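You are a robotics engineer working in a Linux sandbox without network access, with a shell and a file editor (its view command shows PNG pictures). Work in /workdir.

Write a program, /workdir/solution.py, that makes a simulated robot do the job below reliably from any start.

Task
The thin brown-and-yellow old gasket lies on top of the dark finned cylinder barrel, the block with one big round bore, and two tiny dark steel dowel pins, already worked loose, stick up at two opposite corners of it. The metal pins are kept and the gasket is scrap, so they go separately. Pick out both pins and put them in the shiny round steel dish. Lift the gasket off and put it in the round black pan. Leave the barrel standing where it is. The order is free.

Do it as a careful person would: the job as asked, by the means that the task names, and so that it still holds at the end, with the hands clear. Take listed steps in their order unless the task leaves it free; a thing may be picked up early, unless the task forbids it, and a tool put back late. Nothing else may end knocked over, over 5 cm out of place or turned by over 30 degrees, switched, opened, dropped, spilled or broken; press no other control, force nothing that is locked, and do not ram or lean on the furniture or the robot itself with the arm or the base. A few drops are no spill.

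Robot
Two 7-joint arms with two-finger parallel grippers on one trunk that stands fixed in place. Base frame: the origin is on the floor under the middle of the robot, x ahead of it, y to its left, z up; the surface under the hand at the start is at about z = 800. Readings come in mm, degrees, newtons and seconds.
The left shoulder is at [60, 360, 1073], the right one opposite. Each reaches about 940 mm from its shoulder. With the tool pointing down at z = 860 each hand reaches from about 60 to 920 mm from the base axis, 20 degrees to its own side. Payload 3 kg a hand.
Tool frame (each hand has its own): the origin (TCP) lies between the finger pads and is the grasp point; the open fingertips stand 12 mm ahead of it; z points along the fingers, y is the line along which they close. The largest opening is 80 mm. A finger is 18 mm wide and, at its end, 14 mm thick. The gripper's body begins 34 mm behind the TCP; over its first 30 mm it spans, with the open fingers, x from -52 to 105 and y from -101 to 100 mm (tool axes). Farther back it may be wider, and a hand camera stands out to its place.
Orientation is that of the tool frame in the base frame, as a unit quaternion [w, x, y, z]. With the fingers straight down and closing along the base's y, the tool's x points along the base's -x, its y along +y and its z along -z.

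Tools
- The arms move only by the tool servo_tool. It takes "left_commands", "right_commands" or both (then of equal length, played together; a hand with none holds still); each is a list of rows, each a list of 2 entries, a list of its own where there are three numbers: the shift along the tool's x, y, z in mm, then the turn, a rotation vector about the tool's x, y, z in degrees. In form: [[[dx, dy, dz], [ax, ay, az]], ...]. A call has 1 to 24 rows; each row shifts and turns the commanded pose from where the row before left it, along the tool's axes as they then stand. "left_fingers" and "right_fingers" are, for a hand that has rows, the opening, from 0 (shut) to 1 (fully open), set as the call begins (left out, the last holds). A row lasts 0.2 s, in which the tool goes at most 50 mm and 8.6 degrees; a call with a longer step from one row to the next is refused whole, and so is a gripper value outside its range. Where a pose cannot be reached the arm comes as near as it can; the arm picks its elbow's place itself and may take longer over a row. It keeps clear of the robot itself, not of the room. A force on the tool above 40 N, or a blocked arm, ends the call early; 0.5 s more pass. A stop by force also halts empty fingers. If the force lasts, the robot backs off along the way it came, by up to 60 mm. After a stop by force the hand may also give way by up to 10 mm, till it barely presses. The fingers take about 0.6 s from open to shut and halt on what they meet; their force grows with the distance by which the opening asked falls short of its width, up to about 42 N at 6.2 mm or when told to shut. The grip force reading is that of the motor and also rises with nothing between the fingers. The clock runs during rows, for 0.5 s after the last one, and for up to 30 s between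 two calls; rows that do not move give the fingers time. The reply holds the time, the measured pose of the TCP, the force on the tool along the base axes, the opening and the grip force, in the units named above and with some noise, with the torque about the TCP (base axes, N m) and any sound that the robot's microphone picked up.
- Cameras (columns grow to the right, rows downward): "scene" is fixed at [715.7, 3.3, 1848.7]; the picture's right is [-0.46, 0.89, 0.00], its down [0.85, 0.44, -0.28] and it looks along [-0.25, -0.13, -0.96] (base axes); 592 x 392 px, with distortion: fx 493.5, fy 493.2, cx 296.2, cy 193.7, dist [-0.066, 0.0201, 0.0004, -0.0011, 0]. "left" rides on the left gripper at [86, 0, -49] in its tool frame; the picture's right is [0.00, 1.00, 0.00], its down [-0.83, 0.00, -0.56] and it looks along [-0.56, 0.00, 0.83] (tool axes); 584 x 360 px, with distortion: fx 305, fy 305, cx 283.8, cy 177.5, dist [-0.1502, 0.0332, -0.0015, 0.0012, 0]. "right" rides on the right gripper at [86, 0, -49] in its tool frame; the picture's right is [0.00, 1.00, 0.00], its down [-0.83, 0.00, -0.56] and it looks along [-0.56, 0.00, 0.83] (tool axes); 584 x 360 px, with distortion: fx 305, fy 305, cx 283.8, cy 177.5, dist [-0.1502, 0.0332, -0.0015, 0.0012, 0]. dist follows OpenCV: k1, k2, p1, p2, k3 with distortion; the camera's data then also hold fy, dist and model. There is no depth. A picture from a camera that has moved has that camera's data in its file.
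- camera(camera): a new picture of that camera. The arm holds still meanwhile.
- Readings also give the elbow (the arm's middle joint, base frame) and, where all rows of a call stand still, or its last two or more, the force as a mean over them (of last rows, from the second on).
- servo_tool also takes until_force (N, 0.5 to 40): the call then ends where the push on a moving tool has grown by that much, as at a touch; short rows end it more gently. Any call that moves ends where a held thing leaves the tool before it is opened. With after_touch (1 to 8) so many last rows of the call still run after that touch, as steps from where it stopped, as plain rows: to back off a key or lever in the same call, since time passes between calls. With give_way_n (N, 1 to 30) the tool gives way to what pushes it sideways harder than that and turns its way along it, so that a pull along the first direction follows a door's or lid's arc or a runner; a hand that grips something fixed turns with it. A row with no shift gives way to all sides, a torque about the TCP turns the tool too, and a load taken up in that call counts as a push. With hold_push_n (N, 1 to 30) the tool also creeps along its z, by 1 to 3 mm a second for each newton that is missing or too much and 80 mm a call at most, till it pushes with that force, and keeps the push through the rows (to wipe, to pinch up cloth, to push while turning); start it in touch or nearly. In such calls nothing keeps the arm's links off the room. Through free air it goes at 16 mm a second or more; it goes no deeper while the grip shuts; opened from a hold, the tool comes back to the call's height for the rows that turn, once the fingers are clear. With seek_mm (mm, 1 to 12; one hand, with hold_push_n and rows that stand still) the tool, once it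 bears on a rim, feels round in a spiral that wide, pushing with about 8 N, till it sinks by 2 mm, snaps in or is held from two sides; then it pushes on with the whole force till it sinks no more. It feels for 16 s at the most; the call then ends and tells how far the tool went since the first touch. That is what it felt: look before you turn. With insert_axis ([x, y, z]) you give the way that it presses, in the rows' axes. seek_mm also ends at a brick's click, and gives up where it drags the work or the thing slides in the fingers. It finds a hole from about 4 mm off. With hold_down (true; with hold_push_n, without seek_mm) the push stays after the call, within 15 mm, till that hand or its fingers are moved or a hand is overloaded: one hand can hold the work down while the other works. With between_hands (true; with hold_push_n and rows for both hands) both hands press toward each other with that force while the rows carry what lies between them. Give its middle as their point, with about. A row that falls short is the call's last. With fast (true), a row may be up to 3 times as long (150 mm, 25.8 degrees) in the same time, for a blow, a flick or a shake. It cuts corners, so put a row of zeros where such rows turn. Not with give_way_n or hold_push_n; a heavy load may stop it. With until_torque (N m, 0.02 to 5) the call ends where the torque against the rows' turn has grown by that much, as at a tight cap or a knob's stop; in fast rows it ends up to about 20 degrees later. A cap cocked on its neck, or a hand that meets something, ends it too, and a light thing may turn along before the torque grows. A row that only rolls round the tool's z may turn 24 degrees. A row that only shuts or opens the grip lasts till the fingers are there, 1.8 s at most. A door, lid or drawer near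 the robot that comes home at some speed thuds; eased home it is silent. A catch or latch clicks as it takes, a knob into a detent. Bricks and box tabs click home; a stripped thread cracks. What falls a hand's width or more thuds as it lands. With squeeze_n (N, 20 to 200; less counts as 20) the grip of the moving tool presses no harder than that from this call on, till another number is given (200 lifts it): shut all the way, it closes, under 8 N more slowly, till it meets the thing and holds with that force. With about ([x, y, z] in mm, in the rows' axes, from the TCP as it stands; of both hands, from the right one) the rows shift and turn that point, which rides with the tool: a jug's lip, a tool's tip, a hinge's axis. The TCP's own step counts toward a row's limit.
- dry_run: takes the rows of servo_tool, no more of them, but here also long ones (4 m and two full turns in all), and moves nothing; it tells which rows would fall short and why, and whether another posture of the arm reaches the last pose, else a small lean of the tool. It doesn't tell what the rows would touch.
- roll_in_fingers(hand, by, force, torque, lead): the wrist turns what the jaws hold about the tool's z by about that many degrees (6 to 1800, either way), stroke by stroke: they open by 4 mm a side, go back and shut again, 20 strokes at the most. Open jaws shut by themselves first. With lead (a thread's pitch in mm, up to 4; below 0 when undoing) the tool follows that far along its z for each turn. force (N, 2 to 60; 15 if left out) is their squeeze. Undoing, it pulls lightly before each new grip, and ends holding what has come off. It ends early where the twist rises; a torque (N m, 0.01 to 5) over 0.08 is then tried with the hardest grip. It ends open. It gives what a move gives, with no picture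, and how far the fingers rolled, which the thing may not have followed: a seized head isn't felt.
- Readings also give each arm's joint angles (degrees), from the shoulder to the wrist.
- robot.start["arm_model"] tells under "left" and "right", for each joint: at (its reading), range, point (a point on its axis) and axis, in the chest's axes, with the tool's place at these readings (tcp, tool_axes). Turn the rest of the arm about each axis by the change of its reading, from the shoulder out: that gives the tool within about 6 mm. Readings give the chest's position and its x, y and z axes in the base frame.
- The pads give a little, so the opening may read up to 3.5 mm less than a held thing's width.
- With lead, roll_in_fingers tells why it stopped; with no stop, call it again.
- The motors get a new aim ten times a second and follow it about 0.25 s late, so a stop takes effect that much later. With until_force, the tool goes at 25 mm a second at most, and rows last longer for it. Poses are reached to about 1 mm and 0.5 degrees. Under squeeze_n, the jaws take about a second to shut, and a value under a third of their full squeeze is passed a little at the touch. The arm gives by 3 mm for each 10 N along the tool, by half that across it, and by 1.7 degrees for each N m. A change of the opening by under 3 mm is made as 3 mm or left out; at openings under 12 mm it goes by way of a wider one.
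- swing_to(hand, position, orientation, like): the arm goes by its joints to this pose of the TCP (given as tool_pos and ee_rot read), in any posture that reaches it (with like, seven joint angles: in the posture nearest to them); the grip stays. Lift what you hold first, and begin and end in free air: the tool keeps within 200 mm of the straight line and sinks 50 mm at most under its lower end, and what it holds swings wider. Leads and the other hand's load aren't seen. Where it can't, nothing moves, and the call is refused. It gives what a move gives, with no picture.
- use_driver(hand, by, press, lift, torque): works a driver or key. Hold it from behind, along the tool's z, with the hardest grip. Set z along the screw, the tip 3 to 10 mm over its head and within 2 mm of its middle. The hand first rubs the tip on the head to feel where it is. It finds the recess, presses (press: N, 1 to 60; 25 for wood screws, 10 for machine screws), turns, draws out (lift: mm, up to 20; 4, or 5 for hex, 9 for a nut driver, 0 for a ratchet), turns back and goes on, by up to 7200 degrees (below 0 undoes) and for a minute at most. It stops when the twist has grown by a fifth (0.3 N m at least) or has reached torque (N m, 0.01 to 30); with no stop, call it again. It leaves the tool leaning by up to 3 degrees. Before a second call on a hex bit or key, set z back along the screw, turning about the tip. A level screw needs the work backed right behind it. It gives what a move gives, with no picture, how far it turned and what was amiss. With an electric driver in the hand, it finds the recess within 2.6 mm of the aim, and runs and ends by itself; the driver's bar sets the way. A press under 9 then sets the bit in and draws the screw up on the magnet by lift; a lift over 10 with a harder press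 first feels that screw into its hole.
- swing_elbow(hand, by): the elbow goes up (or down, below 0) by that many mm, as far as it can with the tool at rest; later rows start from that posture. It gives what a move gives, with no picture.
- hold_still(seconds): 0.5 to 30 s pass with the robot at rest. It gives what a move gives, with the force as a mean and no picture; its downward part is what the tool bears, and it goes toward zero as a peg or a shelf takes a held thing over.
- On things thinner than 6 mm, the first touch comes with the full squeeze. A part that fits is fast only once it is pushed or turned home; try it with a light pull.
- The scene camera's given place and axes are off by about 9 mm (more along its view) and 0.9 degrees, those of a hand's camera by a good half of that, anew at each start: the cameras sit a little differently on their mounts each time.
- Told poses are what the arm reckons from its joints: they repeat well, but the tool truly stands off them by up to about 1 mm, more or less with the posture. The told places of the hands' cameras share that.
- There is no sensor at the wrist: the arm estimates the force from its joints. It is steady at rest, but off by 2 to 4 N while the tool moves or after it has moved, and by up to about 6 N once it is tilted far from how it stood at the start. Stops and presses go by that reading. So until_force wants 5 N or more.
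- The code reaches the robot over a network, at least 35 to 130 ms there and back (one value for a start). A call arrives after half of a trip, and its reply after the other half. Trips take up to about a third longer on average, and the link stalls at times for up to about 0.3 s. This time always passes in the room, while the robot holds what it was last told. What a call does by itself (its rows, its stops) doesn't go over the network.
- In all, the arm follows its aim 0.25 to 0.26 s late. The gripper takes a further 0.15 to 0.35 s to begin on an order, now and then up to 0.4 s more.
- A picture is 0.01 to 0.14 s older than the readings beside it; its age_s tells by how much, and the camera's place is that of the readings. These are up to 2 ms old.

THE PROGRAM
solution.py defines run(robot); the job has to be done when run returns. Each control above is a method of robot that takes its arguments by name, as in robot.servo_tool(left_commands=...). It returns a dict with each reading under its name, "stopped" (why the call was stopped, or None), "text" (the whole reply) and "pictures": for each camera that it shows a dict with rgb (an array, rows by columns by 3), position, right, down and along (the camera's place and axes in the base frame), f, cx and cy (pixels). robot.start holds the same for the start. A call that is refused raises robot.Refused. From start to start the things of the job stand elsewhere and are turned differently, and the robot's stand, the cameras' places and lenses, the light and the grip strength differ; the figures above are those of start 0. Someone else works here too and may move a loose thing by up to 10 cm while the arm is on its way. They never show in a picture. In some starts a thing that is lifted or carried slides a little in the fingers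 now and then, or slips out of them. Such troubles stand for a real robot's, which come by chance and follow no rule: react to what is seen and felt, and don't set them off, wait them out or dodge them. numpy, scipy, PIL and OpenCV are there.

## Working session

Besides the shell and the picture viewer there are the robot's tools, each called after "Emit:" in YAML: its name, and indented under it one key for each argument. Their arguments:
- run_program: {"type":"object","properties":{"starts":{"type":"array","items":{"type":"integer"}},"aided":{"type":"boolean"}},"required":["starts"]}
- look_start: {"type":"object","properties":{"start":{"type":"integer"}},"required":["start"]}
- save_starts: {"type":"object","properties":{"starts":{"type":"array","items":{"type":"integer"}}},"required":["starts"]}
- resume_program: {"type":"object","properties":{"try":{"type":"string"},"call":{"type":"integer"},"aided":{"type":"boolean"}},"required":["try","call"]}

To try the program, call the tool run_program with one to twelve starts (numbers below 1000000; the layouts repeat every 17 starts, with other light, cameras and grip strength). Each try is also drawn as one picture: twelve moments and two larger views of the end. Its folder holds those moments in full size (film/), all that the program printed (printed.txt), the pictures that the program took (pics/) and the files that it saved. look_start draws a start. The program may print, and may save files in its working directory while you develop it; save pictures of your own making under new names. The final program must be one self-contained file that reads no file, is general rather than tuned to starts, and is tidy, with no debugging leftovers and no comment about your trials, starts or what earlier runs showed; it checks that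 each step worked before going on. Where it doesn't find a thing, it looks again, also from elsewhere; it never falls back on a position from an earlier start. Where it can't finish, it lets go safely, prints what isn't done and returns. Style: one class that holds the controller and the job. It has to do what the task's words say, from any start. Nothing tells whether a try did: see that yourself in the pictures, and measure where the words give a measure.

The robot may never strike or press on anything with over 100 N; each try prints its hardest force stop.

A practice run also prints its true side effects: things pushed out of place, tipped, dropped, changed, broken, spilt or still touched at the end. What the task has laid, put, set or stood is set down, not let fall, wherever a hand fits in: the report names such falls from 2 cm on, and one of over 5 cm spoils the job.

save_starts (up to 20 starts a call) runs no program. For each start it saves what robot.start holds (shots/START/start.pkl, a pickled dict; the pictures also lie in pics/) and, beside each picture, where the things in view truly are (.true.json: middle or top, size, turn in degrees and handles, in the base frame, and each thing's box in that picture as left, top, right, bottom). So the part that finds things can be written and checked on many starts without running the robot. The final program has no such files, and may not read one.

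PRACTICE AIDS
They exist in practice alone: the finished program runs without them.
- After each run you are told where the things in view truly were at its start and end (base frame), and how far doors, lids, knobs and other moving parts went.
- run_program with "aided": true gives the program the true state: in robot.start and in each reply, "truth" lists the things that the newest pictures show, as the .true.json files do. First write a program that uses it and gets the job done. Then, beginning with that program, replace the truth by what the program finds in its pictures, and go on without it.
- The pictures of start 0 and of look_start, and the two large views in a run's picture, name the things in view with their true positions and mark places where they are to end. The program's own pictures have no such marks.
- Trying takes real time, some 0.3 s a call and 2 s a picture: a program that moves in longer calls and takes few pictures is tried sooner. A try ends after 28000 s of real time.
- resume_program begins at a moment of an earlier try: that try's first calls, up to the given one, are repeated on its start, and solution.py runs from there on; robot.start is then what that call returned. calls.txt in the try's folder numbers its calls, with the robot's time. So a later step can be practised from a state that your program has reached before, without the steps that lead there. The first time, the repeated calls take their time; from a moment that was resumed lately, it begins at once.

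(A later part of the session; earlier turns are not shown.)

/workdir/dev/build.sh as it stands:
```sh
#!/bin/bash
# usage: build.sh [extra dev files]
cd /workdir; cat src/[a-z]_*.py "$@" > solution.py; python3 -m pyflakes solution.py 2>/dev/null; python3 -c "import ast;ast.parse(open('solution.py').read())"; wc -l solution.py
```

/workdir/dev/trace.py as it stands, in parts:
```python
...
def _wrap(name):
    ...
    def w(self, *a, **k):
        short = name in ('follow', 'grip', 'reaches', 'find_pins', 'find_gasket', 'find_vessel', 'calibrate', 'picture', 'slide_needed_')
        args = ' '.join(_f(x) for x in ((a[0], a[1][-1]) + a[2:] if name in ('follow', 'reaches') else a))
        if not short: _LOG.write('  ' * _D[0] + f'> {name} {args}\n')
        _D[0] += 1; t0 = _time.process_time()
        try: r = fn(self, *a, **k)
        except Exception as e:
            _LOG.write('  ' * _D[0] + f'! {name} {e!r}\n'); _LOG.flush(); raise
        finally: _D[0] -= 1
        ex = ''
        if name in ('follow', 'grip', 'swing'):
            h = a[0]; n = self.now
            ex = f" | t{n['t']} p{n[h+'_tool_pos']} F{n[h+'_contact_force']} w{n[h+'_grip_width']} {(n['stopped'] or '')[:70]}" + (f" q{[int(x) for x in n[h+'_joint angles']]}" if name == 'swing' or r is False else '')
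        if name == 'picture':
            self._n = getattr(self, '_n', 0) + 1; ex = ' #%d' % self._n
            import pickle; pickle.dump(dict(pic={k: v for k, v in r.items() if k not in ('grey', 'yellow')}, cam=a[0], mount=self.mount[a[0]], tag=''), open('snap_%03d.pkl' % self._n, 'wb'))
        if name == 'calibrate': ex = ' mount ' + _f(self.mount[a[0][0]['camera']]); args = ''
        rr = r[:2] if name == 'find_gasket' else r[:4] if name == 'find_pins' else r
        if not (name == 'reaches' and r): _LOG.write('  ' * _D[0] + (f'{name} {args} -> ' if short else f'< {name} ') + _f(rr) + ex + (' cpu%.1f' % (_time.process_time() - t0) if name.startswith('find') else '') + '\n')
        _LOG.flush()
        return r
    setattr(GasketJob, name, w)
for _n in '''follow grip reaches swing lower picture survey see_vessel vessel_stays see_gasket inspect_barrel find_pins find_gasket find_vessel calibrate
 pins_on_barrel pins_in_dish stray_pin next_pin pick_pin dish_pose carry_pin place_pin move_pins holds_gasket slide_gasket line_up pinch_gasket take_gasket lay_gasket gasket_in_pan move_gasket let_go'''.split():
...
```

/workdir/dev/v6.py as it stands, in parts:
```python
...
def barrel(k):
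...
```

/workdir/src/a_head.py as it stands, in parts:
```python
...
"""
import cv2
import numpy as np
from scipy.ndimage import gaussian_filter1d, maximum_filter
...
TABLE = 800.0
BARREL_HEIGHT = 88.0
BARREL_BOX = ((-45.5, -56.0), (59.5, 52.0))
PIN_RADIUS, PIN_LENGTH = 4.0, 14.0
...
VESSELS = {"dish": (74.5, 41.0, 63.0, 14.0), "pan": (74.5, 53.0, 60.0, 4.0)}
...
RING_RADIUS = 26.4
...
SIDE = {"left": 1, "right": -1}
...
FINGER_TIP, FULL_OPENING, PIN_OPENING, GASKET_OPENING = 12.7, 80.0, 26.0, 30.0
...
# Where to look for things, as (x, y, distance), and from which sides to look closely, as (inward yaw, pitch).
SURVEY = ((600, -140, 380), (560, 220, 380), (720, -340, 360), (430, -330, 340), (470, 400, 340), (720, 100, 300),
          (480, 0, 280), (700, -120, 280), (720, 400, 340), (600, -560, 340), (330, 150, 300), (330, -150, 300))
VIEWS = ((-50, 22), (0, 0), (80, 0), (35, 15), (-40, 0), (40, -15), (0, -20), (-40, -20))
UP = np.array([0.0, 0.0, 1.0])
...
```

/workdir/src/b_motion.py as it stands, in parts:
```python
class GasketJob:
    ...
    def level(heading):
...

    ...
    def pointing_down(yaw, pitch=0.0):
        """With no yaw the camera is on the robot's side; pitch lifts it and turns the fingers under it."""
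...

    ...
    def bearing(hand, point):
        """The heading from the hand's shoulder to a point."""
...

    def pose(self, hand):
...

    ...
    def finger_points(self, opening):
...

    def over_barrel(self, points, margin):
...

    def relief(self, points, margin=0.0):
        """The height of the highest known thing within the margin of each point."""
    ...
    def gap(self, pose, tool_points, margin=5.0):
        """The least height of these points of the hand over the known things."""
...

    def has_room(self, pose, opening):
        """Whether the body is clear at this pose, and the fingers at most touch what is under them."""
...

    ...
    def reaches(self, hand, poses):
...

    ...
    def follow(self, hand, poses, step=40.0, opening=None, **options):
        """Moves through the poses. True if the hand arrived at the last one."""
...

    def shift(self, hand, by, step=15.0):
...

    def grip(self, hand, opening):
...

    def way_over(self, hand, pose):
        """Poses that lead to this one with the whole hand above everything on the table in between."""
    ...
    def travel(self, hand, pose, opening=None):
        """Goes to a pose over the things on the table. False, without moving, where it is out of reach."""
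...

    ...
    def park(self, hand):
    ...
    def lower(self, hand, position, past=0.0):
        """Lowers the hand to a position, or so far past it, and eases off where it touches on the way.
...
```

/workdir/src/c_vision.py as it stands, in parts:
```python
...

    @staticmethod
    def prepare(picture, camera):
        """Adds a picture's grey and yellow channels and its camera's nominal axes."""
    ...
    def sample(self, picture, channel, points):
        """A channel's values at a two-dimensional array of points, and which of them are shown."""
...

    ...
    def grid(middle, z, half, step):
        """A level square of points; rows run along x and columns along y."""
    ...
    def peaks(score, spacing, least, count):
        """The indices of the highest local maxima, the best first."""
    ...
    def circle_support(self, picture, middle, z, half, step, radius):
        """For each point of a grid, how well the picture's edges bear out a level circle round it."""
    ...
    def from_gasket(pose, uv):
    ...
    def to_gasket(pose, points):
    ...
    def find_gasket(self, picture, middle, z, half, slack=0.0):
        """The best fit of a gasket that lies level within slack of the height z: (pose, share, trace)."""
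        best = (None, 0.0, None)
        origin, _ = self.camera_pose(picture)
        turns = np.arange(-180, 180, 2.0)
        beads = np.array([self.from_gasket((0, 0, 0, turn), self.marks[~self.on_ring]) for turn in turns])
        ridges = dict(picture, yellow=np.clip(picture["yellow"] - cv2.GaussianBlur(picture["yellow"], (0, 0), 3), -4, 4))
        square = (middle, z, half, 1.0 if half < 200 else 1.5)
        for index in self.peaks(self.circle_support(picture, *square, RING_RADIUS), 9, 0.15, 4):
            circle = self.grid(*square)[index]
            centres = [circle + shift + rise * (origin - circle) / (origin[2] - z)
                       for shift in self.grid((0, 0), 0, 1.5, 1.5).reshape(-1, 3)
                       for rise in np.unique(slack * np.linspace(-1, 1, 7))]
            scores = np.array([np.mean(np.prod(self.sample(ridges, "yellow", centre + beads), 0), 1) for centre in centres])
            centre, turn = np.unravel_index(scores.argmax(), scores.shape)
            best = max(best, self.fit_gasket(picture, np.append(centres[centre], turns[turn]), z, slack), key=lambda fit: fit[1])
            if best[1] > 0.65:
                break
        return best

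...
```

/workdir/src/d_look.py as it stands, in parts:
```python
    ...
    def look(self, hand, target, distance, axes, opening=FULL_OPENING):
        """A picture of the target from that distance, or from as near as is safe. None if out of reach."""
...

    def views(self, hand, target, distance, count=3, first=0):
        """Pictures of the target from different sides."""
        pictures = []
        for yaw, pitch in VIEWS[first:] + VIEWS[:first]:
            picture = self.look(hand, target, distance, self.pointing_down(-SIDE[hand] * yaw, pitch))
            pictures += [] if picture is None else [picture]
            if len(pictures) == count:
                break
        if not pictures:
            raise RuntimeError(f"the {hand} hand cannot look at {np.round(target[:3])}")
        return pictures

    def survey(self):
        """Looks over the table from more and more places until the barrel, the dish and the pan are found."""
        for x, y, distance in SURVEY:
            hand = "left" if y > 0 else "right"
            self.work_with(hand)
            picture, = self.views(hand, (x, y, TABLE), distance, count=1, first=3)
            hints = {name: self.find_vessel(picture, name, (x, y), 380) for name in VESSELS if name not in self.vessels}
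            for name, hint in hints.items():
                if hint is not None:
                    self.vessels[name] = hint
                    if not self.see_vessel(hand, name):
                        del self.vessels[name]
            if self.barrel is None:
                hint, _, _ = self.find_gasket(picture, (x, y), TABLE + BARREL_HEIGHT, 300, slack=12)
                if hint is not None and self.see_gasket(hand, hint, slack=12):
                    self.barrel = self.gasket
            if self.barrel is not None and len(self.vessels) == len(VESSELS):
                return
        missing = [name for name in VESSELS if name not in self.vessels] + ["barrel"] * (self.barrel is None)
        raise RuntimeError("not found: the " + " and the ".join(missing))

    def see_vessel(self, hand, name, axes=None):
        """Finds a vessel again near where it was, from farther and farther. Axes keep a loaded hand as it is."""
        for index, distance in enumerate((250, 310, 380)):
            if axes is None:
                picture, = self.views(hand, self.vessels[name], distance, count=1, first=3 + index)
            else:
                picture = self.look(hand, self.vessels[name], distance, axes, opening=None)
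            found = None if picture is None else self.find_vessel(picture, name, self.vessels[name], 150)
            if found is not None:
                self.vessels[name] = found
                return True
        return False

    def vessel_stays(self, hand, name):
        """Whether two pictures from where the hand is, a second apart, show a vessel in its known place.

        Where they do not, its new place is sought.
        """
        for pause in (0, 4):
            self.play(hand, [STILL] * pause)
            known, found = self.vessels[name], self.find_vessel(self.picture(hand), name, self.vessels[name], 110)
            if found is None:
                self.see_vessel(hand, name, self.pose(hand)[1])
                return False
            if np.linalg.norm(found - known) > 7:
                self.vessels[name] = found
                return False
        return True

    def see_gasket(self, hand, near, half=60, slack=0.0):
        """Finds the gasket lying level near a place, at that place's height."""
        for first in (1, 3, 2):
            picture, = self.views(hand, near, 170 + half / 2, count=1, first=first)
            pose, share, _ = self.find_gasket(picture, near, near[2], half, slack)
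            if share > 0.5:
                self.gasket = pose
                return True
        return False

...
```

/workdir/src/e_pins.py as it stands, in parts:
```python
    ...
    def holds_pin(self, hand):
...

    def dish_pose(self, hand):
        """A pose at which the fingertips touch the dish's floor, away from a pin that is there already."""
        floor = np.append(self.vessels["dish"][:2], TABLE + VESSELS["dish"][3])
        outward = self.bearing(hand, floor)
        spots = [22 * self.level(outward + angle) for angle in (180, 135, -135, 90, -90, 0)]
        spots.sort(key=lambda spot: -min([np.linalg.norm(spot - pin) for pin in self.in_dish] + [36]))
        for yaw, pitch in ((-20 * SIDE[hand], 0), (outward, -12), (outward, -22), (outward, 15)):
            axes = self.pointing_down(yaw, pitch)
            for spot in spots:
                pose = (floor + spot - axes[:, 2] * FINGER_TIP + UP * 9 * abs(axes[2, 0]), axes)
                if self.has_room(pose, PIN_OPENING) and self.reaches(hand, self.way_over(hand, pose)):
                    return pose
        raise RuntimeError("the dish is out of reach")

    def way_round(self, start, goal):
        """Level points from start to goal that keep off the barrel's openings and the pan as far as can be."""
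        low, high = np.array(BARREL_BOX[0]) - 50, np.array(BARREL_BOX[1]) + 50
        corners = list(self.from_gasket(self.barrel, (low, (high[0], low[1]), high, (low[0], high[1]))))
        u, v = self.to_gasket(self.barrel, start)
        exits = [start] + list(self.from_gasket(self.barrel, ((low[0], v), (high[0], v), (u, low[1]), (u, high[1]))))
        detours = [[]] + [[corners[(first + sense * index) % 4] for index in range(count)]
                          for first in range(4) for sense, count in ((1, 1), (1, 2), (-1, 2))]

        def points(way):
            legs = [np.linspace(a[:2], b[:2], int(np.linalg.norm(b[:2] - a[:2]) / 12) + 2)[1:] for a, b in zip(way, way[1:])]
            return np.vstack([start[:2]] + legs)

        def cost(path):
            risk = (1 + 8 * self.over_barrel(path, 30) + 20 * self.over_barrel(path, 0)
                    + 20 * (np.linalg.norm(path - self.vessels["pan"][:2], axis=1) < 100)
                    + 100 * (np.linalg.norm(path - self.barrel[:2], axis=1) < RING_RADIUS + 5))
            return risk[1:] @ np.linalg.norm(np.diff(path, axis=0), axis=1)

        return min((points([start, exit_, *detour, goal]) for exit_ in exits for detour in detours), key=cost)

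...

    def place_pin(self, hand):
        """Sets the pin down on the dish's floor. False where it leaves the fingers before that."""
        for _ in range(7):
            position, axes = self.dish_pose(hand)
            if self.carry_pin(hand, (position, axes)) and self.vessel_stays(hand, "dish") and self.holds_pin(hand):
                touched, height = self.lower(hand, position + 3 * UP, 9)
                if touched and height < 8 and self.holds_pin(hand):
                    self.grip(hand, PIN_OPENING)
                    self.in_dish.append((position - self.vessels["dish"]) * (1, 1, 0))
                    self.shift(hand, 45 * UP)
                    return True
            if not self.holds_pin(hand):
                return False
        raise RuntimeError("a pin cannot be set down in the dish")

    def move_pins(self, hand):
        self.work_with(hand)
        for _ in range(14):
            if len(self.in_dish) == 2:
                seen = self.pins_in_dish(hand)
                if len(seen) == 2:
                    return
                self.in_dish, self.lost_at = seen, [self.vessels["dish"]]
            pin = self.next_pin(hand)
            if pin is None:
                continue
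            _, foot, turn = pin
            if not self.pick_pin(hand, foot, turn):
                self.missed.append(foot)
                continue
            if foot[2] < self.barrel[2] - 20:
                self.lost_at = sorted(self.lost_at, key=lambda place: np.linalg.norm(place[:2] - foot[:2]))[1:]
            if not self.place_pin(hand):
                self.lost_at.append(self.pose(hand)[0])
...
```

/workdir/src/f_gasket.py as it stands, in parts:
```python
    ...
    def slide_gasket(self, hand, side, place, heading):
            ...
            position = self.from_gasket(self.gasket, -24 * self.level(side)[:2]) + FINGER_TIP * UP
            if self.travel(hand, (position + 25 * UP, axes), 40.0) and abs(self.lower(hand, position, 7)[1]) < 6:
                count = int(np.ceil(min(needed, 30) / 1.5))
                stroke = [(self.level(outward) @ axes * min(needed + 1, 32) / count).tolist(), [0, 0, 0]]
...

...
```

```bash
cd /workdir; python3 - <<'E'
s=open('src/a_head.py').read()
a=s.index("SURVEY = "); b=s.index("VIEWS = ")
s=s[:a]+'''SURVEY = ((700, -40, 400), (680, -330, 460), (560, 250, 380), (450, -300, 360), (500, -10, 320), (700, 80, 320),
          (480, 420, 360), (720, -140, 300), (740, 400, 400), (620, -560, 380), (400, 150, 320))
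'''+s[b:]
open('src/a_head.py','w').write(s)

s=open('src/c_vision.py').read()
s=s.replace('''    @staticmethod
    def gasket_marks():''','''    def bore_hints(self, picture, middle, half):
        """Places at the barrel's height, off the known vessels, that show a ring round something dark."""
        square = (middle, TABLE + BARREL_HEIGHT, half, 2.0)
        points = self.grid(*square)
        grey, shown = self.sample(picture, "grey", points)
        dark = cv2.blur((shown & (grey < 0.35 * np.median(grey[shown]))).astype(np.float32), (15, 15))
        score = self.circle_support(picture, *square, RING_RADIUS) * dark * (self.relief(points, 25.0) == TABLE)
        return [points[index] for index in self.peaks(score, 31, 0.42, 2)]

    @staticmethod
    def gasket_marks():''')
s=s.replace("square = (middle, z, half, 1.0 if half < 200 else 1.5)","square = (middle, z, half, 1.0)")
open('src/c_vision.py','w').write(s)

s=open('src/d_look.py').read()
s=s.replace('''            if self.barrel is None:
                hint, _, _ = self.find_gasket(picture, (x, y), TABLE + BARREL_HEIGHT, 300, slack=12)
                if hint is not None and self.see_gasket(hand, hint, slack=12):
                    self.barrel = self.gasket
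''','''            if self.barrel is None and any(self.see_gasket(hand, hint, slack=12)
                                           for hint in self.bore_hints(picture, (x, y), 330)):
                self.barrel = self.gasket
''')
s=s.replace("for first in (1, 3, 2):","for first in (1, 3):").replace("if share > 0.5:\n                self.gasket","if share > 0.55:\n                self.gasket")
open('src/d_look.py','w').write(s)

s=open('src/e_pins.py').read()
a=s.index("    def way_round("); b=s.index("    def place_pin(")
s=s[:a]+'''    def ways_round(self, start, goal):
        """Lists of corners from start to goal, first those that keep off the barrel's openings and the pan."""
        low, high = np.array(BARREL_BOX[0]) - 50, np.array(BARREL_BOX[1]) + 50
        corners = self.from_gasket(self.barrel, (low, (high[0], low[1]), high, (low[0], high[1])))[:, :2]
        u, v = self.to_gasket(self.barrel, start)
        exits = self.from_gasket(self.barrel, ((low[0], v), (high[0], v), (u, low[1]), (u, high[1])))[:, :2]
        detours = [[]] + [[corners[(first + sense * index) % 4] for index in range(count)]
                          for first in range(4) for sense, count in ((1, 1), (1, 2), (-1, 2))]

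        def cost(way):
            path = self.points_along(way)
            distance = lambda middle: np.linalg.norm(path - middle[:2], axis=1)
            behind = self.over_barrel(path, 70) & (path[:, 0] > self.barrel[0] + 70)
            risk = (1 + 3 * behind + 8 * self.over_barrel(path, 30) + 20 * self.over_barrel(path, 0)
                    + 20 * (distance(self.vessels["pan"]) < 100) + 100 * (distance(self.barrel) < RING_RADIUS + 5))
            return risk[1:] @ np.linalg.norm(np.diff(path, axis=0), axis=1)

        return sorted(([start[:2], *exit_, *detour, goal[:2]] for exit_ in [[]] + list(exits[:, None]) for detour in detours),
                      key=cost)

    @staticmethod
    def points_along(way):
        legs = [np.linspace(a, b, int(np.linalg.norm(b - a) / 12) + 2)[1:] for a, b in zip(way, way[1:])]
        return np.vstack([way[0]] + legs)

    def carry_pin(self, hand, pose):
        """Carries the pin low over the table to above the pose. True if it arrived there."""
        position, axes = self.pose(hand)
        rotation = Rotation.from_matrix(axes.T @ pose[1]).as_rotvec()
        hull = np.vstack([self.body, self.finger_points(2 * PIN_RADIUS)])
        for way in self.ways_round(position, pose[0])[:12]:
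            path = self.points_along(way)
            turned = [axes @ Rotation.from_rotvec(share * rotation).as_matrix() for share in np.linspace(0, 1, len(path))]
            least = np.array([max(TABLE + 70, 12 - self.gap((np.append(point, 0), turn), hull, 12.0))
                              for point, turn in zip(path, turned)])
            steps = np.arange(len(path))
            heights = np.max(least - 6.0 * np.abs(steps[:, None] - steps), 1)
            poses = [(np.append(point, z), turn) for point, z, turn in zip(path, heights, turned)]
            if self.reaches(hand, poses[:-1:len(poses) // 23 + 1] + poses[-1:]):
                return self.follow(hand, poses, 14.0)
        return self.travel(hand, (pose[0] + 45 * UP, pose[1]))

'''+s[b:]
open('src/e_pins.py','w').write(s)
s=open('dev/trace.py').read()
s=s.replace("if name == 'swing' or r is False else ''","if name != 'grip' else ''").replace("(n['stopped'] or '')[:70]","(n['stopped'] or '')[31:62]").replace("find_vessel calibrate","find_vessel bore_hints calibrate").replace("'picture', 'slide_needed_'","'picture', 'bore_hints'")
open('dev/trace.py','w').write(s)
E
dev/build.sh dev/trace.py
```

```text
1013 solution.py
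```

Emit:
run_program:
  starts: [23,20,21,22,24,26]

```text
start 23: the program ran to its end; ended at 272 s after 258 calls; force stops 0; side effects: none; picture: runs/018_start23/film.png
truly, at the start (base frame, mm): dowel pin middle [695.0, -30.0, 896.0], turned -90.0 degrees; steel parts dish middle [867.0, -371.0, 821.0], turned 102.0 degrees; dowel pin middle [665.0, 30.0, 896.0], turned -90.0 degrees; old head gasket middle [695.0, -6.0, 889.0], turned -90.0 degrees; drain pan middle [489.0, 176.0, 826.0], turned 70.0 degrees; cylinder barrel middle [690.0, -2.0, 844.0], turned -90.0 degrees
truly, at the end (base frame, mm): steel parts dish middle [867.0, -371.0, 821.0], turned 102.0 degrees; dowel pin middle [867.0, -348.0, 821.0], turned -101.0 degrees; old head gasket middle [492.0, 169.0, 805.0], turned -78.0 degrees; drain pan middle [489.0, 176.0, 826.0], turned 70.0 degrees
Not done: not both pins are in the dish (the right hand cannot look at [ 868. -370.  841.]).
The gasket is in the pan.

start 20: the program ran to its end; ended at 241 s after 199 calls; force stops 0; side effects: none; picture: runs/018_start20/film.png
truly, at the start (base frame, mm): dowel pin middle [695.0, -80.0, 896.0], turned -90.0 degrees; steel parts dish middle [517.0, -349.0, 821.0], turned -68.0 degrees; dowel pin middle [665.0, -20.0, 896.0], turned -90.0 degrees; old head gasket middle [695.0, -56.0, 889.0], turned -90.0 degrees; drain pan middle [595.0, 124.0, 826.0], turned -10.0 degrees; cylinder barrel middle [690.0, -52.0, 844.0], turned -90.0 degrees
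truly, at the end (base frame, mm): dowel pin middle [533.0, -319.0, 821.0], turned -109.0 degrees; steel parts dish middle [517.0, -349.0, 821.0], turned -68.0 degrees; dowel pin middle [540.0, -347.0, 821.0], turned -116.0 degrees; old head gasket middle [599.0, 122.0, 805.0], turned -72.0 degrees; drain pan middle [597.0, 127.0, 826.0], turned -11.0 degrees
Both pins are in the dish.
The gasket is in the pan.

start 21: the program ran to its end; ended at 247 s after 192 calls; force stops 0; side effects: none; picture: runs/018_start21/film.png
truly, at the start (base frame, mm): dowel pin middle [495.0, 20.0, 896.0], turned -90.0 degrees; steel parts dish middle [602.0, -268.0, 821.0], turned 116.0 degrees; old head gasket middle [495.0, 44.0, 889.0], turned -90.0 degrees; drain pan middle [444.0, 283.0, 826.0], turned 61.0 degrees; petrol bottle middle [732.0, 129.0, 843.0], turned 149.0 degrees; cylinder barrel middle [490.0, 48.0, 844.0], turned -90.0 degrees; bottle cap middle [797.0, 238.0, 843.0], turned 149.0 degrees; air filter box middle [634.0, 538.0, 843.0], turned -90.0 degrees; pliers middle [820.0, 420.0, 808.0], turned 38.0 degrees
truly, at the end (base frame, mm): dowel pin middle [582.0, -269.0, 821.0], turned -100.0 degrees; steel parts dish middle [602.0, -268.0, 821.0], turned 116.0 degrees; dowel pin middle [626.0, -262.0, 821.0], turned -101.0 degrees; old head gasket middle [449.0, 278.0, 805.0], turned -65.0 degrees; drain pan middle [444.0, 283.0, 826.0], turned 61.0 degrees; air filter box middle [634.0, 538.0, 843.0], turned -90.0 degrees; pressure plate middle [584.0, 645.0, 812.0], turned -90.0 degrees
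Both pins are in the dish.
The gasket is in the pan.

start 22: the program ran to its end; ended at 308 s after 229 calls; force stops 0; side effects: none; picture: runs/018_start22/film.png
truly, at the start (base frame, mm): dowel pin middle [545.0, -80.0, 896.0], turned -90.0 degrees; steel parts dish middle [702.0, -373.0, 821.0], turned 74.0 degrees; dowel pin middle [515.0, -20.0, 896.0], turned -90.0 degrees; old head gasket middle [545.0, -56.0, 889.0], turned -90.0 degrees; drain pan middle [464.0, 414.0, 826.0], turned -136.0 degrees; cylinder barrel middle [540.0, -52.0, 844.0], turned -90.0 degrees; air filter box middle [684.0, 438.0, 843.0], turned -90.0 degrees; petrol bottle middle [782.0, 29.0, 843.0], turned 149.0 degrees
truly, at the end (base frame, mm): dowel pin middle [683.0, -367.0, 821.0], turned -101.0 degrees; steel parts dish middle [702.0, -373.0, 821.0], turned 74.0 degrees; dowel pin middle [719.0, -371.0, 821.0], turned -87.0 degrees; old head gasket middle [467.0, 415.0, 805.0], turned -43.0 degrees; drain pan middle [464.0, 418.0, 826.0], turned -138.0 degrees; air filter box middle [684.0, 438.0, 843.0], turned -90.0 degrees; pressure plate middle [634.0, 545.0, 812.0], turned -90.0 degrees; large spanner middle [600.0, 625.0, 804.0], turned 144.0 degrees; engine bracket middle [605.0, 648.0, 802.0], turned 144.0 degrees; medium spanner middle [592.0, 697.0, 803.0], turned 136.0 degrees
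Both pins are in the dish.
The gasket is in the pan.

start 24: the program ran to its end; ended at 236 s after 187 calls; force stops 0; side effects: none; picture: runs/018_start24/film.png
truly, at the start (base frame, mm): dowel pin middle [645.0, -80.0, 896.0], turned -90.0 degrees; steel parts dish middle [534.0, -230.0, 821.0], turned -5.0 degrees; dowel pin middle [615.0, -20.0, 896.0], turned -90.0 degrees; old head gasket middle [645.0, -56.0, 889.0], turned -90.0 degrees; drain pan middle [471.0, 220.0, 826.0], turned 12.0 degrees; cylinder barrel middle [640.0, -52.0, 844.0], turned -90.0 degrees; air filter box middle [784.0, 438.0, 843.0], turned -90.0 degrees; petrol bottle middle [882.0, 29.0, 843.0], turned 149.0 degrees; bottle cap middle [947.0, 138.0, 843.0], turned 149.0 degrees
truly, at the end (base frame, mm): dowel pin middle [512.0, -236.0, 821.0], turned -103.0 degrees; steel parts dish middle [534.0, -230.0, 821.0], turned -5.0 degrees; dowel pin middle [556.0, -224.0, 821.0], turned -101.0 degrees; old head gasket middle [474.0, 215.0, 805.0], turned -70.0 degrees; drain pan middle [472.0, 220.0, 826.0], turned 12.0 degrees
Both pins are in the dish.
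The gasket is in the pan.

start 26: the program ran to its end; ended at 257 s after 210 calls; force stops 0; side effects: none; picture: runs/018_start26/film.png
truly, at the start (base frame, mm): dowel pin middle [645.0, -80.0, 896.0], turned -90.0 degrees; steel parts dish middle [797.0, -366.0, 821.0], turned -69.0 degrees; dowel pin middle [615.0, -20.0, 896.0], turned -90.0 degrees; old head gasket middle [645.0, -56.0, 889.0], turned -90.0 degrees; drain pan middle [545.0, 305.0, 826.0], turned 126.0 degrees; cylinder barrel middle [640.0, -52.0, 844.0], turned -90.0 degrees; air filter box middle [784.0, 438.0, 843.0], turned -90.0 degrees
truly, at the end (base frame, mm): dowel pin middle [775.0, -366.0, 821.0], turned -101.0 degrees; steel parts dish middle [797.0, -366.0, 821.0], turned -69.0 degrees; dowel pin middle [819.0, -366.0, 821.0], turned -100.0 degrees; old head gasket middle [549.0, 300.0, 805.0], turned -62.0 degrees; drain pan middle [545.0, 305.0, 826.0], turned 126.0 degrees
Both pins are in the dish.
The gasket is in the pan.
```

```bash
cd /workdir; cat > dev/sum.sh <<'E'
#!/bin/bash
for d in "$@"; do echo == $d; cut -c1-230 /workdir/runs/$d/log.txt | grep "left the\|> stray_pin\|< stray\|pick_pin False\|place_pin False\|pinch_gasket False\|^ *!\|follow.*False\|vessel_stays False\|see_vessel False\|see_gasket False\|line_up False\|swing False" | grep -v "changed by\|on the tool ch\|15.00 -> False"; done
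E
chmod +x dev/sum.sh; dev/sum.sh 018_start{20,21,22,24,26}; cut -c1-230 runs/018_start23/log.txt | sed -n '1,/> move_gasket/p' | grep -v "picture\|^ *<\|find_" | sed 's/F\[[^]]*\]//; s/ p\[[^]]*\]//' | head -130
```

```text
== 018_start20
    < vessel_stays False
== 018_start21
== 018_start22
      follow right ([726.0, -368.3, 870.0],z[0.0, 0.0, -1.0]) 14.00 -> False | t110.4 p[435.0, -63.5, 870.1] F[0.2, 1.5, -0.9] w0.0  the held thing left the tool;  q[16, 9, 20, 141, -6, 29, 16]
  < place_pin False
    > stray_pin right [435.0, -63.5, 870.1] 3
    < stray_pin (2.39,[435.5, -55.0, 800.0],None)
== 018_start24
    < vessel_stays False
== 018_start26
    < vessel_stays False
> survey 
  follow left ([420.0, 470.0, 1150.0],z[0.0, -0.0, -1.0]) -> True | t2.8  w80.1  q[-1, -34, -12, 138, -7, 74, -30]
  follow right ([649.8, -75.1, 1108.1],z[-0.21, -0.15, -0.97]) -> True | t5.8  w80.1  q[18, 30, 11, 68, -7, 96, -5]
  > see_vessel right dish
    reaches right ([850.3, -362.8, 1007.5],z[-0.21, -0.15, -0.97]) -> False
    follow right ([818.2, -320.9, 998.7],z[0.0, -0.0, -1.0]) -> True | t10.2  w80.1  q[5, 45, -4, 61, 3, 73, 41]
  > see_vessel right pan
    follow right ([482.3, 169.2, 1019.5],z[-0.21, -0.15, -0.97]) -> True | t15.0  w80.1  q[37, 37, 18, 72, -6, 86, 20]
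  bore_hints pic (700,-40) 330 -> ([680.0, 6.0, 888.0])
  > see_gasket right [680.0, 6.0, 888.0]
    follow right ([653.5, 6.0, 1004.4],z[0.0, 0.0, -1.0]) -> True | t18.1  w80.1  q[25, 30, 8, 85, -4, 64, 34]
> move_pins right
  > next_pin right
    > pins_on_barrel right
      > inspect_barrel right
        follow right ([706.7, -14.5, 959.5],z[-0.24, 0.29, -0.93]) -> True | t21.8  w80.1  q[18, 44, 6, 68, 17, 73, 67]
        follow right ([685.1, 6.6, 964.0],z[0.0, 0.0, -1.0]) -> True | t25.4  w80.1  q[25, 37, 7, 80, -4, 62, 32]
        follow right ([688.3, 2.6, 964.0],z[0.0, 0.0, -1.0]) -> True | t29.7  w80.1  q[15, 39, 19, 79, -14, 64, -43]
        calibrate  -> ([679.3, 0.3, 888.7, 0.4],0.90) mount [-5.8, -5.0, -11.1, -0.2, -0.1, 0.1]
  > pick_pin right [694.3, -29.7, 888.7] None
    follow right ([694.3, -29.7, 929.4],z[0.0, 0.0, -1.0]) -> True | t35.8  w25.7  q[19, 38, 10, 84, -8, 58, 1]
    > lower right [694.3, -29.7, 904.9] 0
      follow right ([694.3, -29.7, 909.9],z[0.0, -0.0, -1.0]) 5.00 -> True | t37.4  w25.7  q[19, 39, 10, 84, -8, 56, 1]
      follow right ([694.3, -29.7, 904.9],z[0.0, -0.0, -1.0]) 1.50 -> True | t38.7  w25.7  q[19, 40, 10, 85, -8, 55, 1]
    grip right 0 -> None | t40.5  w7.7 
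    follow right ([694.3, -29.7, 924.4],z[0.0, 0.0, -1.0]) 5.00 -> True | t41.8  w7.7  q[19, 38, 10, 85, -7, 56, 2]
  > place_pin right
    > dish_pose right
    > carry_pin right ([852.0, -365.8, 826.7],z[0.0, 0.0, -1.0])
      follow right ([852.0, -365.8, 870.0],z[0.0, 0.0, -1.0]) 14.00 -> True | t50.0  w7.7  q[-2, 63, 4, 48, -4, 68, -19]
    > vessel_stays right dish
    > lower right [852.0, -365.8, 829.7] 9
      follow right ([852.0, -365.8, 834.7],z[0.0, -0.0, -1.0]) 5.00 -> True | t55.2  w7.7  q[-2, 65, 4, 49, -4, 65, -19]
      follow right ([852.0, -365.8, 820.7],z[0.0, -0.0, -1.0]) 1.50 -> False | t57.3  w7.7 the force on the tool changed b q[-2, 65, 3, 49, -4, 64, -19]
      follow right ([851.7, -366.1, 832.1],z[0.0, -0.0, -1.0]) 15.00 -> True | t58.1  w7.7  q[-2, 65, 4, 49, -4, 64, -19]
    grip right 26.00 -> None | t59.9  w25.7 
    follow right ([851.7, -366.1, 876.6],z[0.0, -0.0, -1.0]) 15.00 -> True | t61.0  w25.7  q[-2, 61, 4, 50, -4, 68, -19]
  > next_pin right
    > pins_on_barrel right
      > inspect_barrel right
        follow right ([697.0, -20.8, 967.4],z[-0.24, 0.29, -0.93]) -> True | t64.6  w79.6  q[19, 41, 5, 72, 18, 73, 67]
        follow right ([675.4, 0.3, 972.0],z[0.0, 0.0, -1.0]) -> True | t68.2  w79.6  q[25, 34, 6, 83, -4, 62, 32]
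        follow right ([678.6, -3.6, 972.0],z[0.0, 0.0, -1.0]) -> True | t72.5  w79.6  q[15, 36, 19, 82, -12, 63, -43]
        calibrate  -> ([679.4, 0.3, 888.9, 0.4],0.89) mount [-5.7, -4.0, -11.3, 0.0, -0.1, 0.1]
  > pick_pin right [664.5, 30.4, 888.9] None
    follow right ([664.5, 30.4, 929.6],z[0.0, 0.0, -1.0]) -> True | t78.5  w26.5  q[24, 38, 10, 83, -8, 58, 7]
    > lower right [664.5, 30.4, 905.1] 0
      follow right ([664.5, 30.4, 910.1],z[0.01, -0.0, -1.0]) 5.00 -> True | t80.1  w26.5  q[24, 40, 10, 83, -8, 56, 7]
      follow right ([664.5, 30.4, 905.1],z[0.01, -0.0, -1.0]) 1.50 -> True | t81.4  w26.5  q[24, 40, 10, 84, -8, 55, 7]
    grip right 0 -> None | t83.2  w7.7 
    follow right ([664.5, 30.4, 924.6],z[0.0, 0.0, -1.0]) 5.00 -> True | t84.5  w7.7  q[24, 39, 10, 83, -8, 58, 7]
  > place_pin right
    > dish_pose right
      reaches right ([896.0, -366.2, 826.7],z[0.0, 0.0, -1.0]) -> False
      reaches right ([873.8, -388.0, 826.7],z[0.0, 0.0, -1.0]) -> False
      reaches right ([874.2, -344.0, 826.7],z[0.0, 0.0, -1.0]) -> False
    > carry_pin right ([858.3, -381.4, 826.7],z[0.0, 0.0, -1.0])
      follow right ([858.3, -381.4, 870.0],z[0.0, 0.0, -1.0]) 14.00 -> True | t99.5  w7.7  q[-2, 68, 2, 39, -2, 72, -21]
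    > vessel_stays right dish
    > lower right [858.3, -381.4, 829.7] 9
      follow right ([858.3, -381.4, 834.7],z[-0.01, 0.0, -1.0]) 5.00 -> False | t104.9  w7.7 the force on the tool changed b q[-2, 68, 2, 42, -2, 68, -21]
      follow right ([859.1, -381.6, 842.4],z[-0.0, 0.0, -1.0]) 15.00 -> True | t105.7  w7.7  q[-2, 68, 2, 42, -2, 68, -21]
      follow right ([858.3, -381.4, 834.7],z[-0.01, 0.0, -1.0]) 5.00 -> False | t107.0  w7.7 the force on the tool changed b q[-2, 68, 2, 43, -2, 68, -21]
      follow right ([858.4, -381.3, 842.4],z[-0.0, 0.0, -1.0]) 15.00 -> True | t107.7  w7.7  q[-2, 68, 2, 43, -2, 68, -21]
    > dish_pose right
      reaches right ([896.0, -366.2, 826.7],z[0.0, 0.0, -1.0]) -> False
      reaches right ([873.8, -388.0, 826.7],z[0.0, 0.0, -1.0]) -> False
      reaches right ([874.2, -344.0, 826.7],z[0.0, 0.0, -1.0]) -> False
    > carry_pin right ([858.3, -381.4, 826.7],z[0.0, 0.0, -1.0])
      follow right ([858.3, -381.4, 870.0],z[0.0, 0.0, -1.0]) 14.00 -> True | t109.3  w7.7  q[-2, 65, 2, 43, -2, 71, -21]
    > vessel_stays right dish
    > lower right [858.3, -381.4, 829.7] 9
      follow right ([858.3, -381.4, 834.7],z[-0.0, 0.0, -1.0]) 5.00 -> False | t114.7  w7.7 the force on the tool changed b q[-2, 67, 2, 44, -2, 67, -20]
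      follow right ([857.8, -382.0, 842.5],z[0.0, 0.0, -1.0]) 15.00 -> True | t115.4  w7.7  q[-2, 67, 2, 44, -2, 67, -20]
      follow right ([858.3, -381.4, 834.7],z[-0.0, 0.0, -1.0]) 5.00 -> False | t116.5  w7.7 the force on the tool changed b q[-2, 67, 2, 44, -2, 67, -20]
      follow right ([858.3, -381.1, 842.5],z[0.0, 0.0, -1.0]) 15.00 -> True | t117.2  w7.7  q[-2, 67, 2, 44, -2, 67, -20]
    > dish_pose right
      reaches right ([896.0, -366.2, 826.7],z[0.0, 0.0, -1.0]) -> False
      reaches right ([873.8, -388.0, 826.7],z[0.0, 0.0, -1.0]) -> False
      reaches right ([874.2, -344.0, 826.7],z[0.0, 0.0, -1.0]) -> False
    > carry_pin right ([858.3, -381.4, 826.7],z[0.0, 0.0, -1.0])
      follow right ([858.3, -381.4, 870.0],z[0.0, 0.0, -1.0]) 14.00 -> True | t118.6  w7.7  q[-2, 65, 2, 45, -2, 69, -20]
    > vessel_stays right dish
    > dish_pose right
      reaches right ([890.0, -370.3, 826.7],z[0.0, 0.0, -1.0]) -> False
      reaches right ([868.3, -348.0, 826.7],z[0.0, 0.0, -1.0]) -> False
      reaches right ([867.7, -392.0, 826.7],z[0.0, 0.0, -1.0]) -> False
    > carry_pin right ([852.6, -354.3, 826.7],z[0.0, 0.0, -1.0])
      follow right ([852.6, -354.3, 870.0],z[0.0, 0.0, -1.0]) 14.00 -> True | t121.1  w7.7  q[-1, 62, 2, 49, -2, 67, -18]
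    > vessel_stays right dish
    > lower right [852.6, -354.3, 829.7] 9
      follow right ([852.6, -354.3, 834.7],z[0.0, 0.0, -1.0]) 5.00 -> False | t126.5  w7.7 the force on the tool changed b q[-1, 65, 2, 49, -2, 65, -18]
      follow right ([852.7, -354.0, 842.3],z[0.0, 0.0, -1.0]) 15.00 -> True | t127.3  w7.7  q[-1, 64, 2, 49, -2, 65, -18]
      follow right ([852.6, -354.3, 834.7],z[0.0, 0.0, -1.0]) 5.00 -> False | t128.6  w7.7 the force on the tool changed b q[-1, 65, 2, 49, -2, 65, -18]
      follow right ([853.3, -354.0, 842.4],z[0.0, 0.0, -1.0]) 15.00 -> True | t129.3  w7.7  q[-1, 65, 2, 49, -2, 65, -18]
    > dish_pose right
      reaches right ([890.0, -370.3, 826.7],z[0.0, 0.0, -1.0]) -> False
      reaches right ([868.3, -348.0, 826.7],z[0.0, 0.0, -1.0]) -> False
      reaches right ([867.7, -392.0, 826.7],z[0.0, 0.0, -1.0]) -> False
    > carry_pin right ([852.6, -354.3, 826.7],z[0.0, 0.0, -1.0])
      follow right ([852.6, -354.3, 870.0],z[0.0, 0.0, -1.0]) 14.00 -> True | t130.9  w7.7  q[-1, 62, 2, 50, -2, 67, -18]
    > vessel_stays right dish
    > lower right [852.6, -354.3, 829.7] 9
      follow right ([852.6, -354.3, 834.7],z[0.0, 0.0, -1.0]) 5.00 -> False | t136.3  w7.7 the force on the tool changed b q[-1, 65, 2, 49, -2, 65, -18]
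      follow right ([852.7, -354.6, 842.3],z[0.0, 0.0, -1.0]) 15.00 -> True | t137.1  w7.7  q[-1, 64, 2, 49, -2, 65, -18]
      follow right ([852.6, -354.3, 834.7],z[0.0, 0.0, -1.0]) 5.00 -> False | t138.3  w7.7 the force on the tool changed b q[-1, 65, 2, 49, -2, 65, -18]
      follow right ([852.9, -354.7, 842.4],z[0.0, 0.0, -1.0]) 15.00 -> True | t139.1  w7.7  q[-1, 64, 2, 49, -2, 65, -18]
    > dish_pose right
      reaches right ([890.0, -370.3, 826.7],z[0.0, 0.0, -1.0]) -> False
      reaches right ([868.3, -348.0, 826.7],z[0.0, 0.0, -1.0]) -> False
      reaches right ([867.7, -392.0, 826.7],z[0.0, 0.0, -1.0]) -> False
    > carry_pin right ([852.6, -354.3, 826.7],z[0.0, 0.0, -1.0])
      follow right ([852.6, -354.3, 870.0],z[0.0, 0.0, -1.0]) 14.00 -> True | t140.7  w7.7  q[-1, 62, 2, 50, -2, 67, -18]
    > vessel_stays right dish
    > lower right [852.6, -354.3, 829.7] 9
      follow right ([852.6, -354.3, 834.7],z[0.0, 0.0, -1.0]) 5.00 -> False | t146.1  w7.7 the force on the tool changed b q[0, 65, 2, 49, -2, 65, -18]
      follow right ([853.1, -354.1, 842.6],z[0.0, 0.0, -1.0]) 15.00 -> True | t146.8  w7.7  q[0, 65, 2, 49, -2, 65, -18]
      follow right ([852.6, -354.3, 834.7],z[0.0, 0.0, -1.0]) 5.00 -> False | t148.1  w7.7 the force on the tool changed b q[0, 64, 2, 50, -2, 64, -18]
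      follow right ([852.9, -353.7, 842.3],z[0.0, -0.0, -1.0]) 15.00 -> True | t148.8  w7.7  q[-1, 65, 2, 48, -2, 66, -18]
    > dish_pose right
      reaches right ([890.0, -370.3, 826.7],z[0.0, 0.0, -1.0]) -> False
    > carry_pin right ([868.3, -348.0, 826.7],z[0.0, 0.0, -1.0])
      follow right ([868.3, -348.0, 870.0],z[0.0, 0.0, -1.0]) 14.00 -> True | t150.9  w7.7  q[0, 73, 2, 29, -2, 77, -18]
    > vessel_stays right dish
    > lower right [868.3, -348.0, 829.7] 9
      follow right ([868.3, -348.0, 834.7],z[-0.0, 0.0, -1.0]) 5.00 -> True | t157.5  w7.7  q[0, 79, 1, 24, -1, 76, -18]
      follow right ([868.3, -348.0, 820.7],z[-0.0, 0.0, -1.0]) 1.50 -> False | t159.4  w7.7 the force on the tool changed b q[0, 77, 1, 28, -1, 73, -18]
      follow right ([867.0, -347.2, 831.7],z[0.0, -0.0, -1.0]) 15.00 -> True | t160.3  w7.7  q[0, 76, 1, 30, -1, 73, -18]
    grip right 26.00 -> None | t162.2  w25.7 
    follow right ([867.0, -347.8, 877.4],z[0.0, -0.0, -1.0]) 15.00 -> True | t164.1  w25.7  q[0, 73, 1, 28, -1, 77, -18]
```

```bash
cd /workdir; python3 - <<'E'
import glob,re,numpy as np
for f in sorted(glob.glob('runs/018_*/log.txt')):
    Q=[]
    for l in open(f):
        m=re.search(r'follow (\w+) .*z\[([^]]*)\]\).* q\[([^]]*)\]',l)
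        if m and float(m[2].split(',')[2])<-0.9: Q.append([int(x) for x in m[3].split(',')])
    Q=np.array(Q); print(f[5:16],Q.min(0),Q.max(0))
s=open('src/e_pins.py').read()
a=s.index("    def dish_pose("); b=s.index("    def ways_round(")
s=s[:a]+'''    def dish_pose(self, hand, avoid):
        """A pose at which the fingertips touch the dish's floor, clear of these places from its middle."""
        floor = np.append(self.vessels["dish"][:2], TABLE + VESSELS["dish"][3])
        outward = self.bearing(hand, floor)
        for pitch in (0, -12, -22, 15):
            axes = self.pointing_down(outward, pitch)
            for along, across in ((-28, 0), (2, 0), (30, 0), (0, 22), (0, -22), (-24, 18), (-24, -18)):
                spot = along * self.level(outward) + across * self.level(outward + 90)
                pose = (floor + spot - axes[:, 2] * FINGER_TIP + UP * 9 * abs(axes[2, 0]), axes)
                beyond = (pose[0] + 8 * self.level(outward), axes)
                if (all(np.any(np.abs((place - spot) @ axes[:, :2]) > (22, 40)) for place in avoid)
                        and self.has_room(pose, PIN_OPENING) and self.reaches(hand, self.way_over(hand, beyond))):
                    return pose
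        raise RuntimeError("no free spot of the dish is in reach")

'''+s[b:]
a=s.index("    def place_pin("); b=s.index("    def move_pins(")
s=s[:a]+'''    def place_pin(self, hand):
        """Sets the pin down on the dish's floor. False where it leaves the fingers before that."""
        avoid = list(self.in_dish)
        for _ in range(7):
            position, axes = self.dish_pose(hand, avoid)
            if self.carry_pin(hand, (position, axes)) and self.vessel_stays(hand, "dish") and self.holds_pin(hand):
                touched, height = self.lower(hand, position + 3 * UP, 9)
                spot = (position - self.vessels["dish"]) * (1, 1, 0)
                if touched and height < 8 and self.holds_pin(hand):
                    self.grip(hand, PIN_OPENING)
                    self.in_dish.append(spot)
                    self.shift(hand, 45 * UP)
                    return True
                avoid = self.in_dish + [spot]
            if not self.holds_pin(hand):
                return False
        raise RuntimeError("a pin cannot be set down in the dish")

'''+s[b:]
s=s.replace('''                self.missed.append(foot)
''','''                self.missed.append(foot)
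                self.park(hand)
''')
open('src/e_pins.py','w').write(s)

s=open('src/d_look.py').read()
a=s.index("    def views("); b=s.index("    def survey(")
s=s[:a]+'''    def views(self, hand, target, distance, count=3, first=0):
        """Pictures of the target from different sides. An arm that reaches too few starts afresh from its rest."""
        for afresh in (False, True):
            if afresh:
                self.park(hand)
            pictures = (self.look(hand, target, distance, self.pointing_down(-SIDE[hand] * yaw, pitch))
                        for yaw, pitch in VIEWS[first:] + VIEWS[:first])
            pictures = list(islice(filter(None, pictures), count))
            if len(pictures) >= (1 if afresh else min(count, 2)):
                return pictures
        raise RuntimeError(f"the {hand} hand cannot look at {np.round(target[:3])}")

'''+s[b:]
s=s.replace('''            if np.linalg.norm(found - known) > 7:
                self.vessels[name] = found
                return False''','''            self.vessels[name] = found
            if np.linalg.norm(found - known) > 5:
                return False''')
open('src/d_look.py','w').write(s)
s=open('src/a_head.py').read()
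s=s.replace('import cv2\n','from itertools import islice\n\nimport cv2\n')
open('src/a_head.py','w').write(s)
s=open('src/f_gasket.py').read()
s=s.replace('''            if self.travel(hand, (position + 25 * UP, axes), 40.0) and abs(self.lower(hand, position, 7)[1]) < 6:
''','''            if not self.travel(hand, (position + 25 * UP, axes), 40.0):
                self.park(hand)
                continue
            if abs(self.lower(hand, position, 7)[1]) < 6:
''')
open('src/f_gasket.py','w').write(s)
E
dev/build.sh dev/trace.py
```

```text
018_start20 [-14 -37 -26  57 -16  20 -82] [ 37  50  21 151  23  96  68]
018_start21 [-14 -37 -23  60 -14  28 -71] [ 55  45  23 162  25  96 107]
018_start22 [-35 -36 -23  67 -56  13 -74] [ 32  39  28 159  28  97  87]
018_start23 [ -2 -37 -25  24 -15  36 -43] [ 37  79  19 148  18  96  67]
018_start24 [-11 -36 -24  67 -14  23 -67] [ 40  41  21 154  21  96  71]
018_start26 [-18 -37 -25  47 -15  37 -75] [ 33  56  30 145  20  97  69]
1023 solution.py
```

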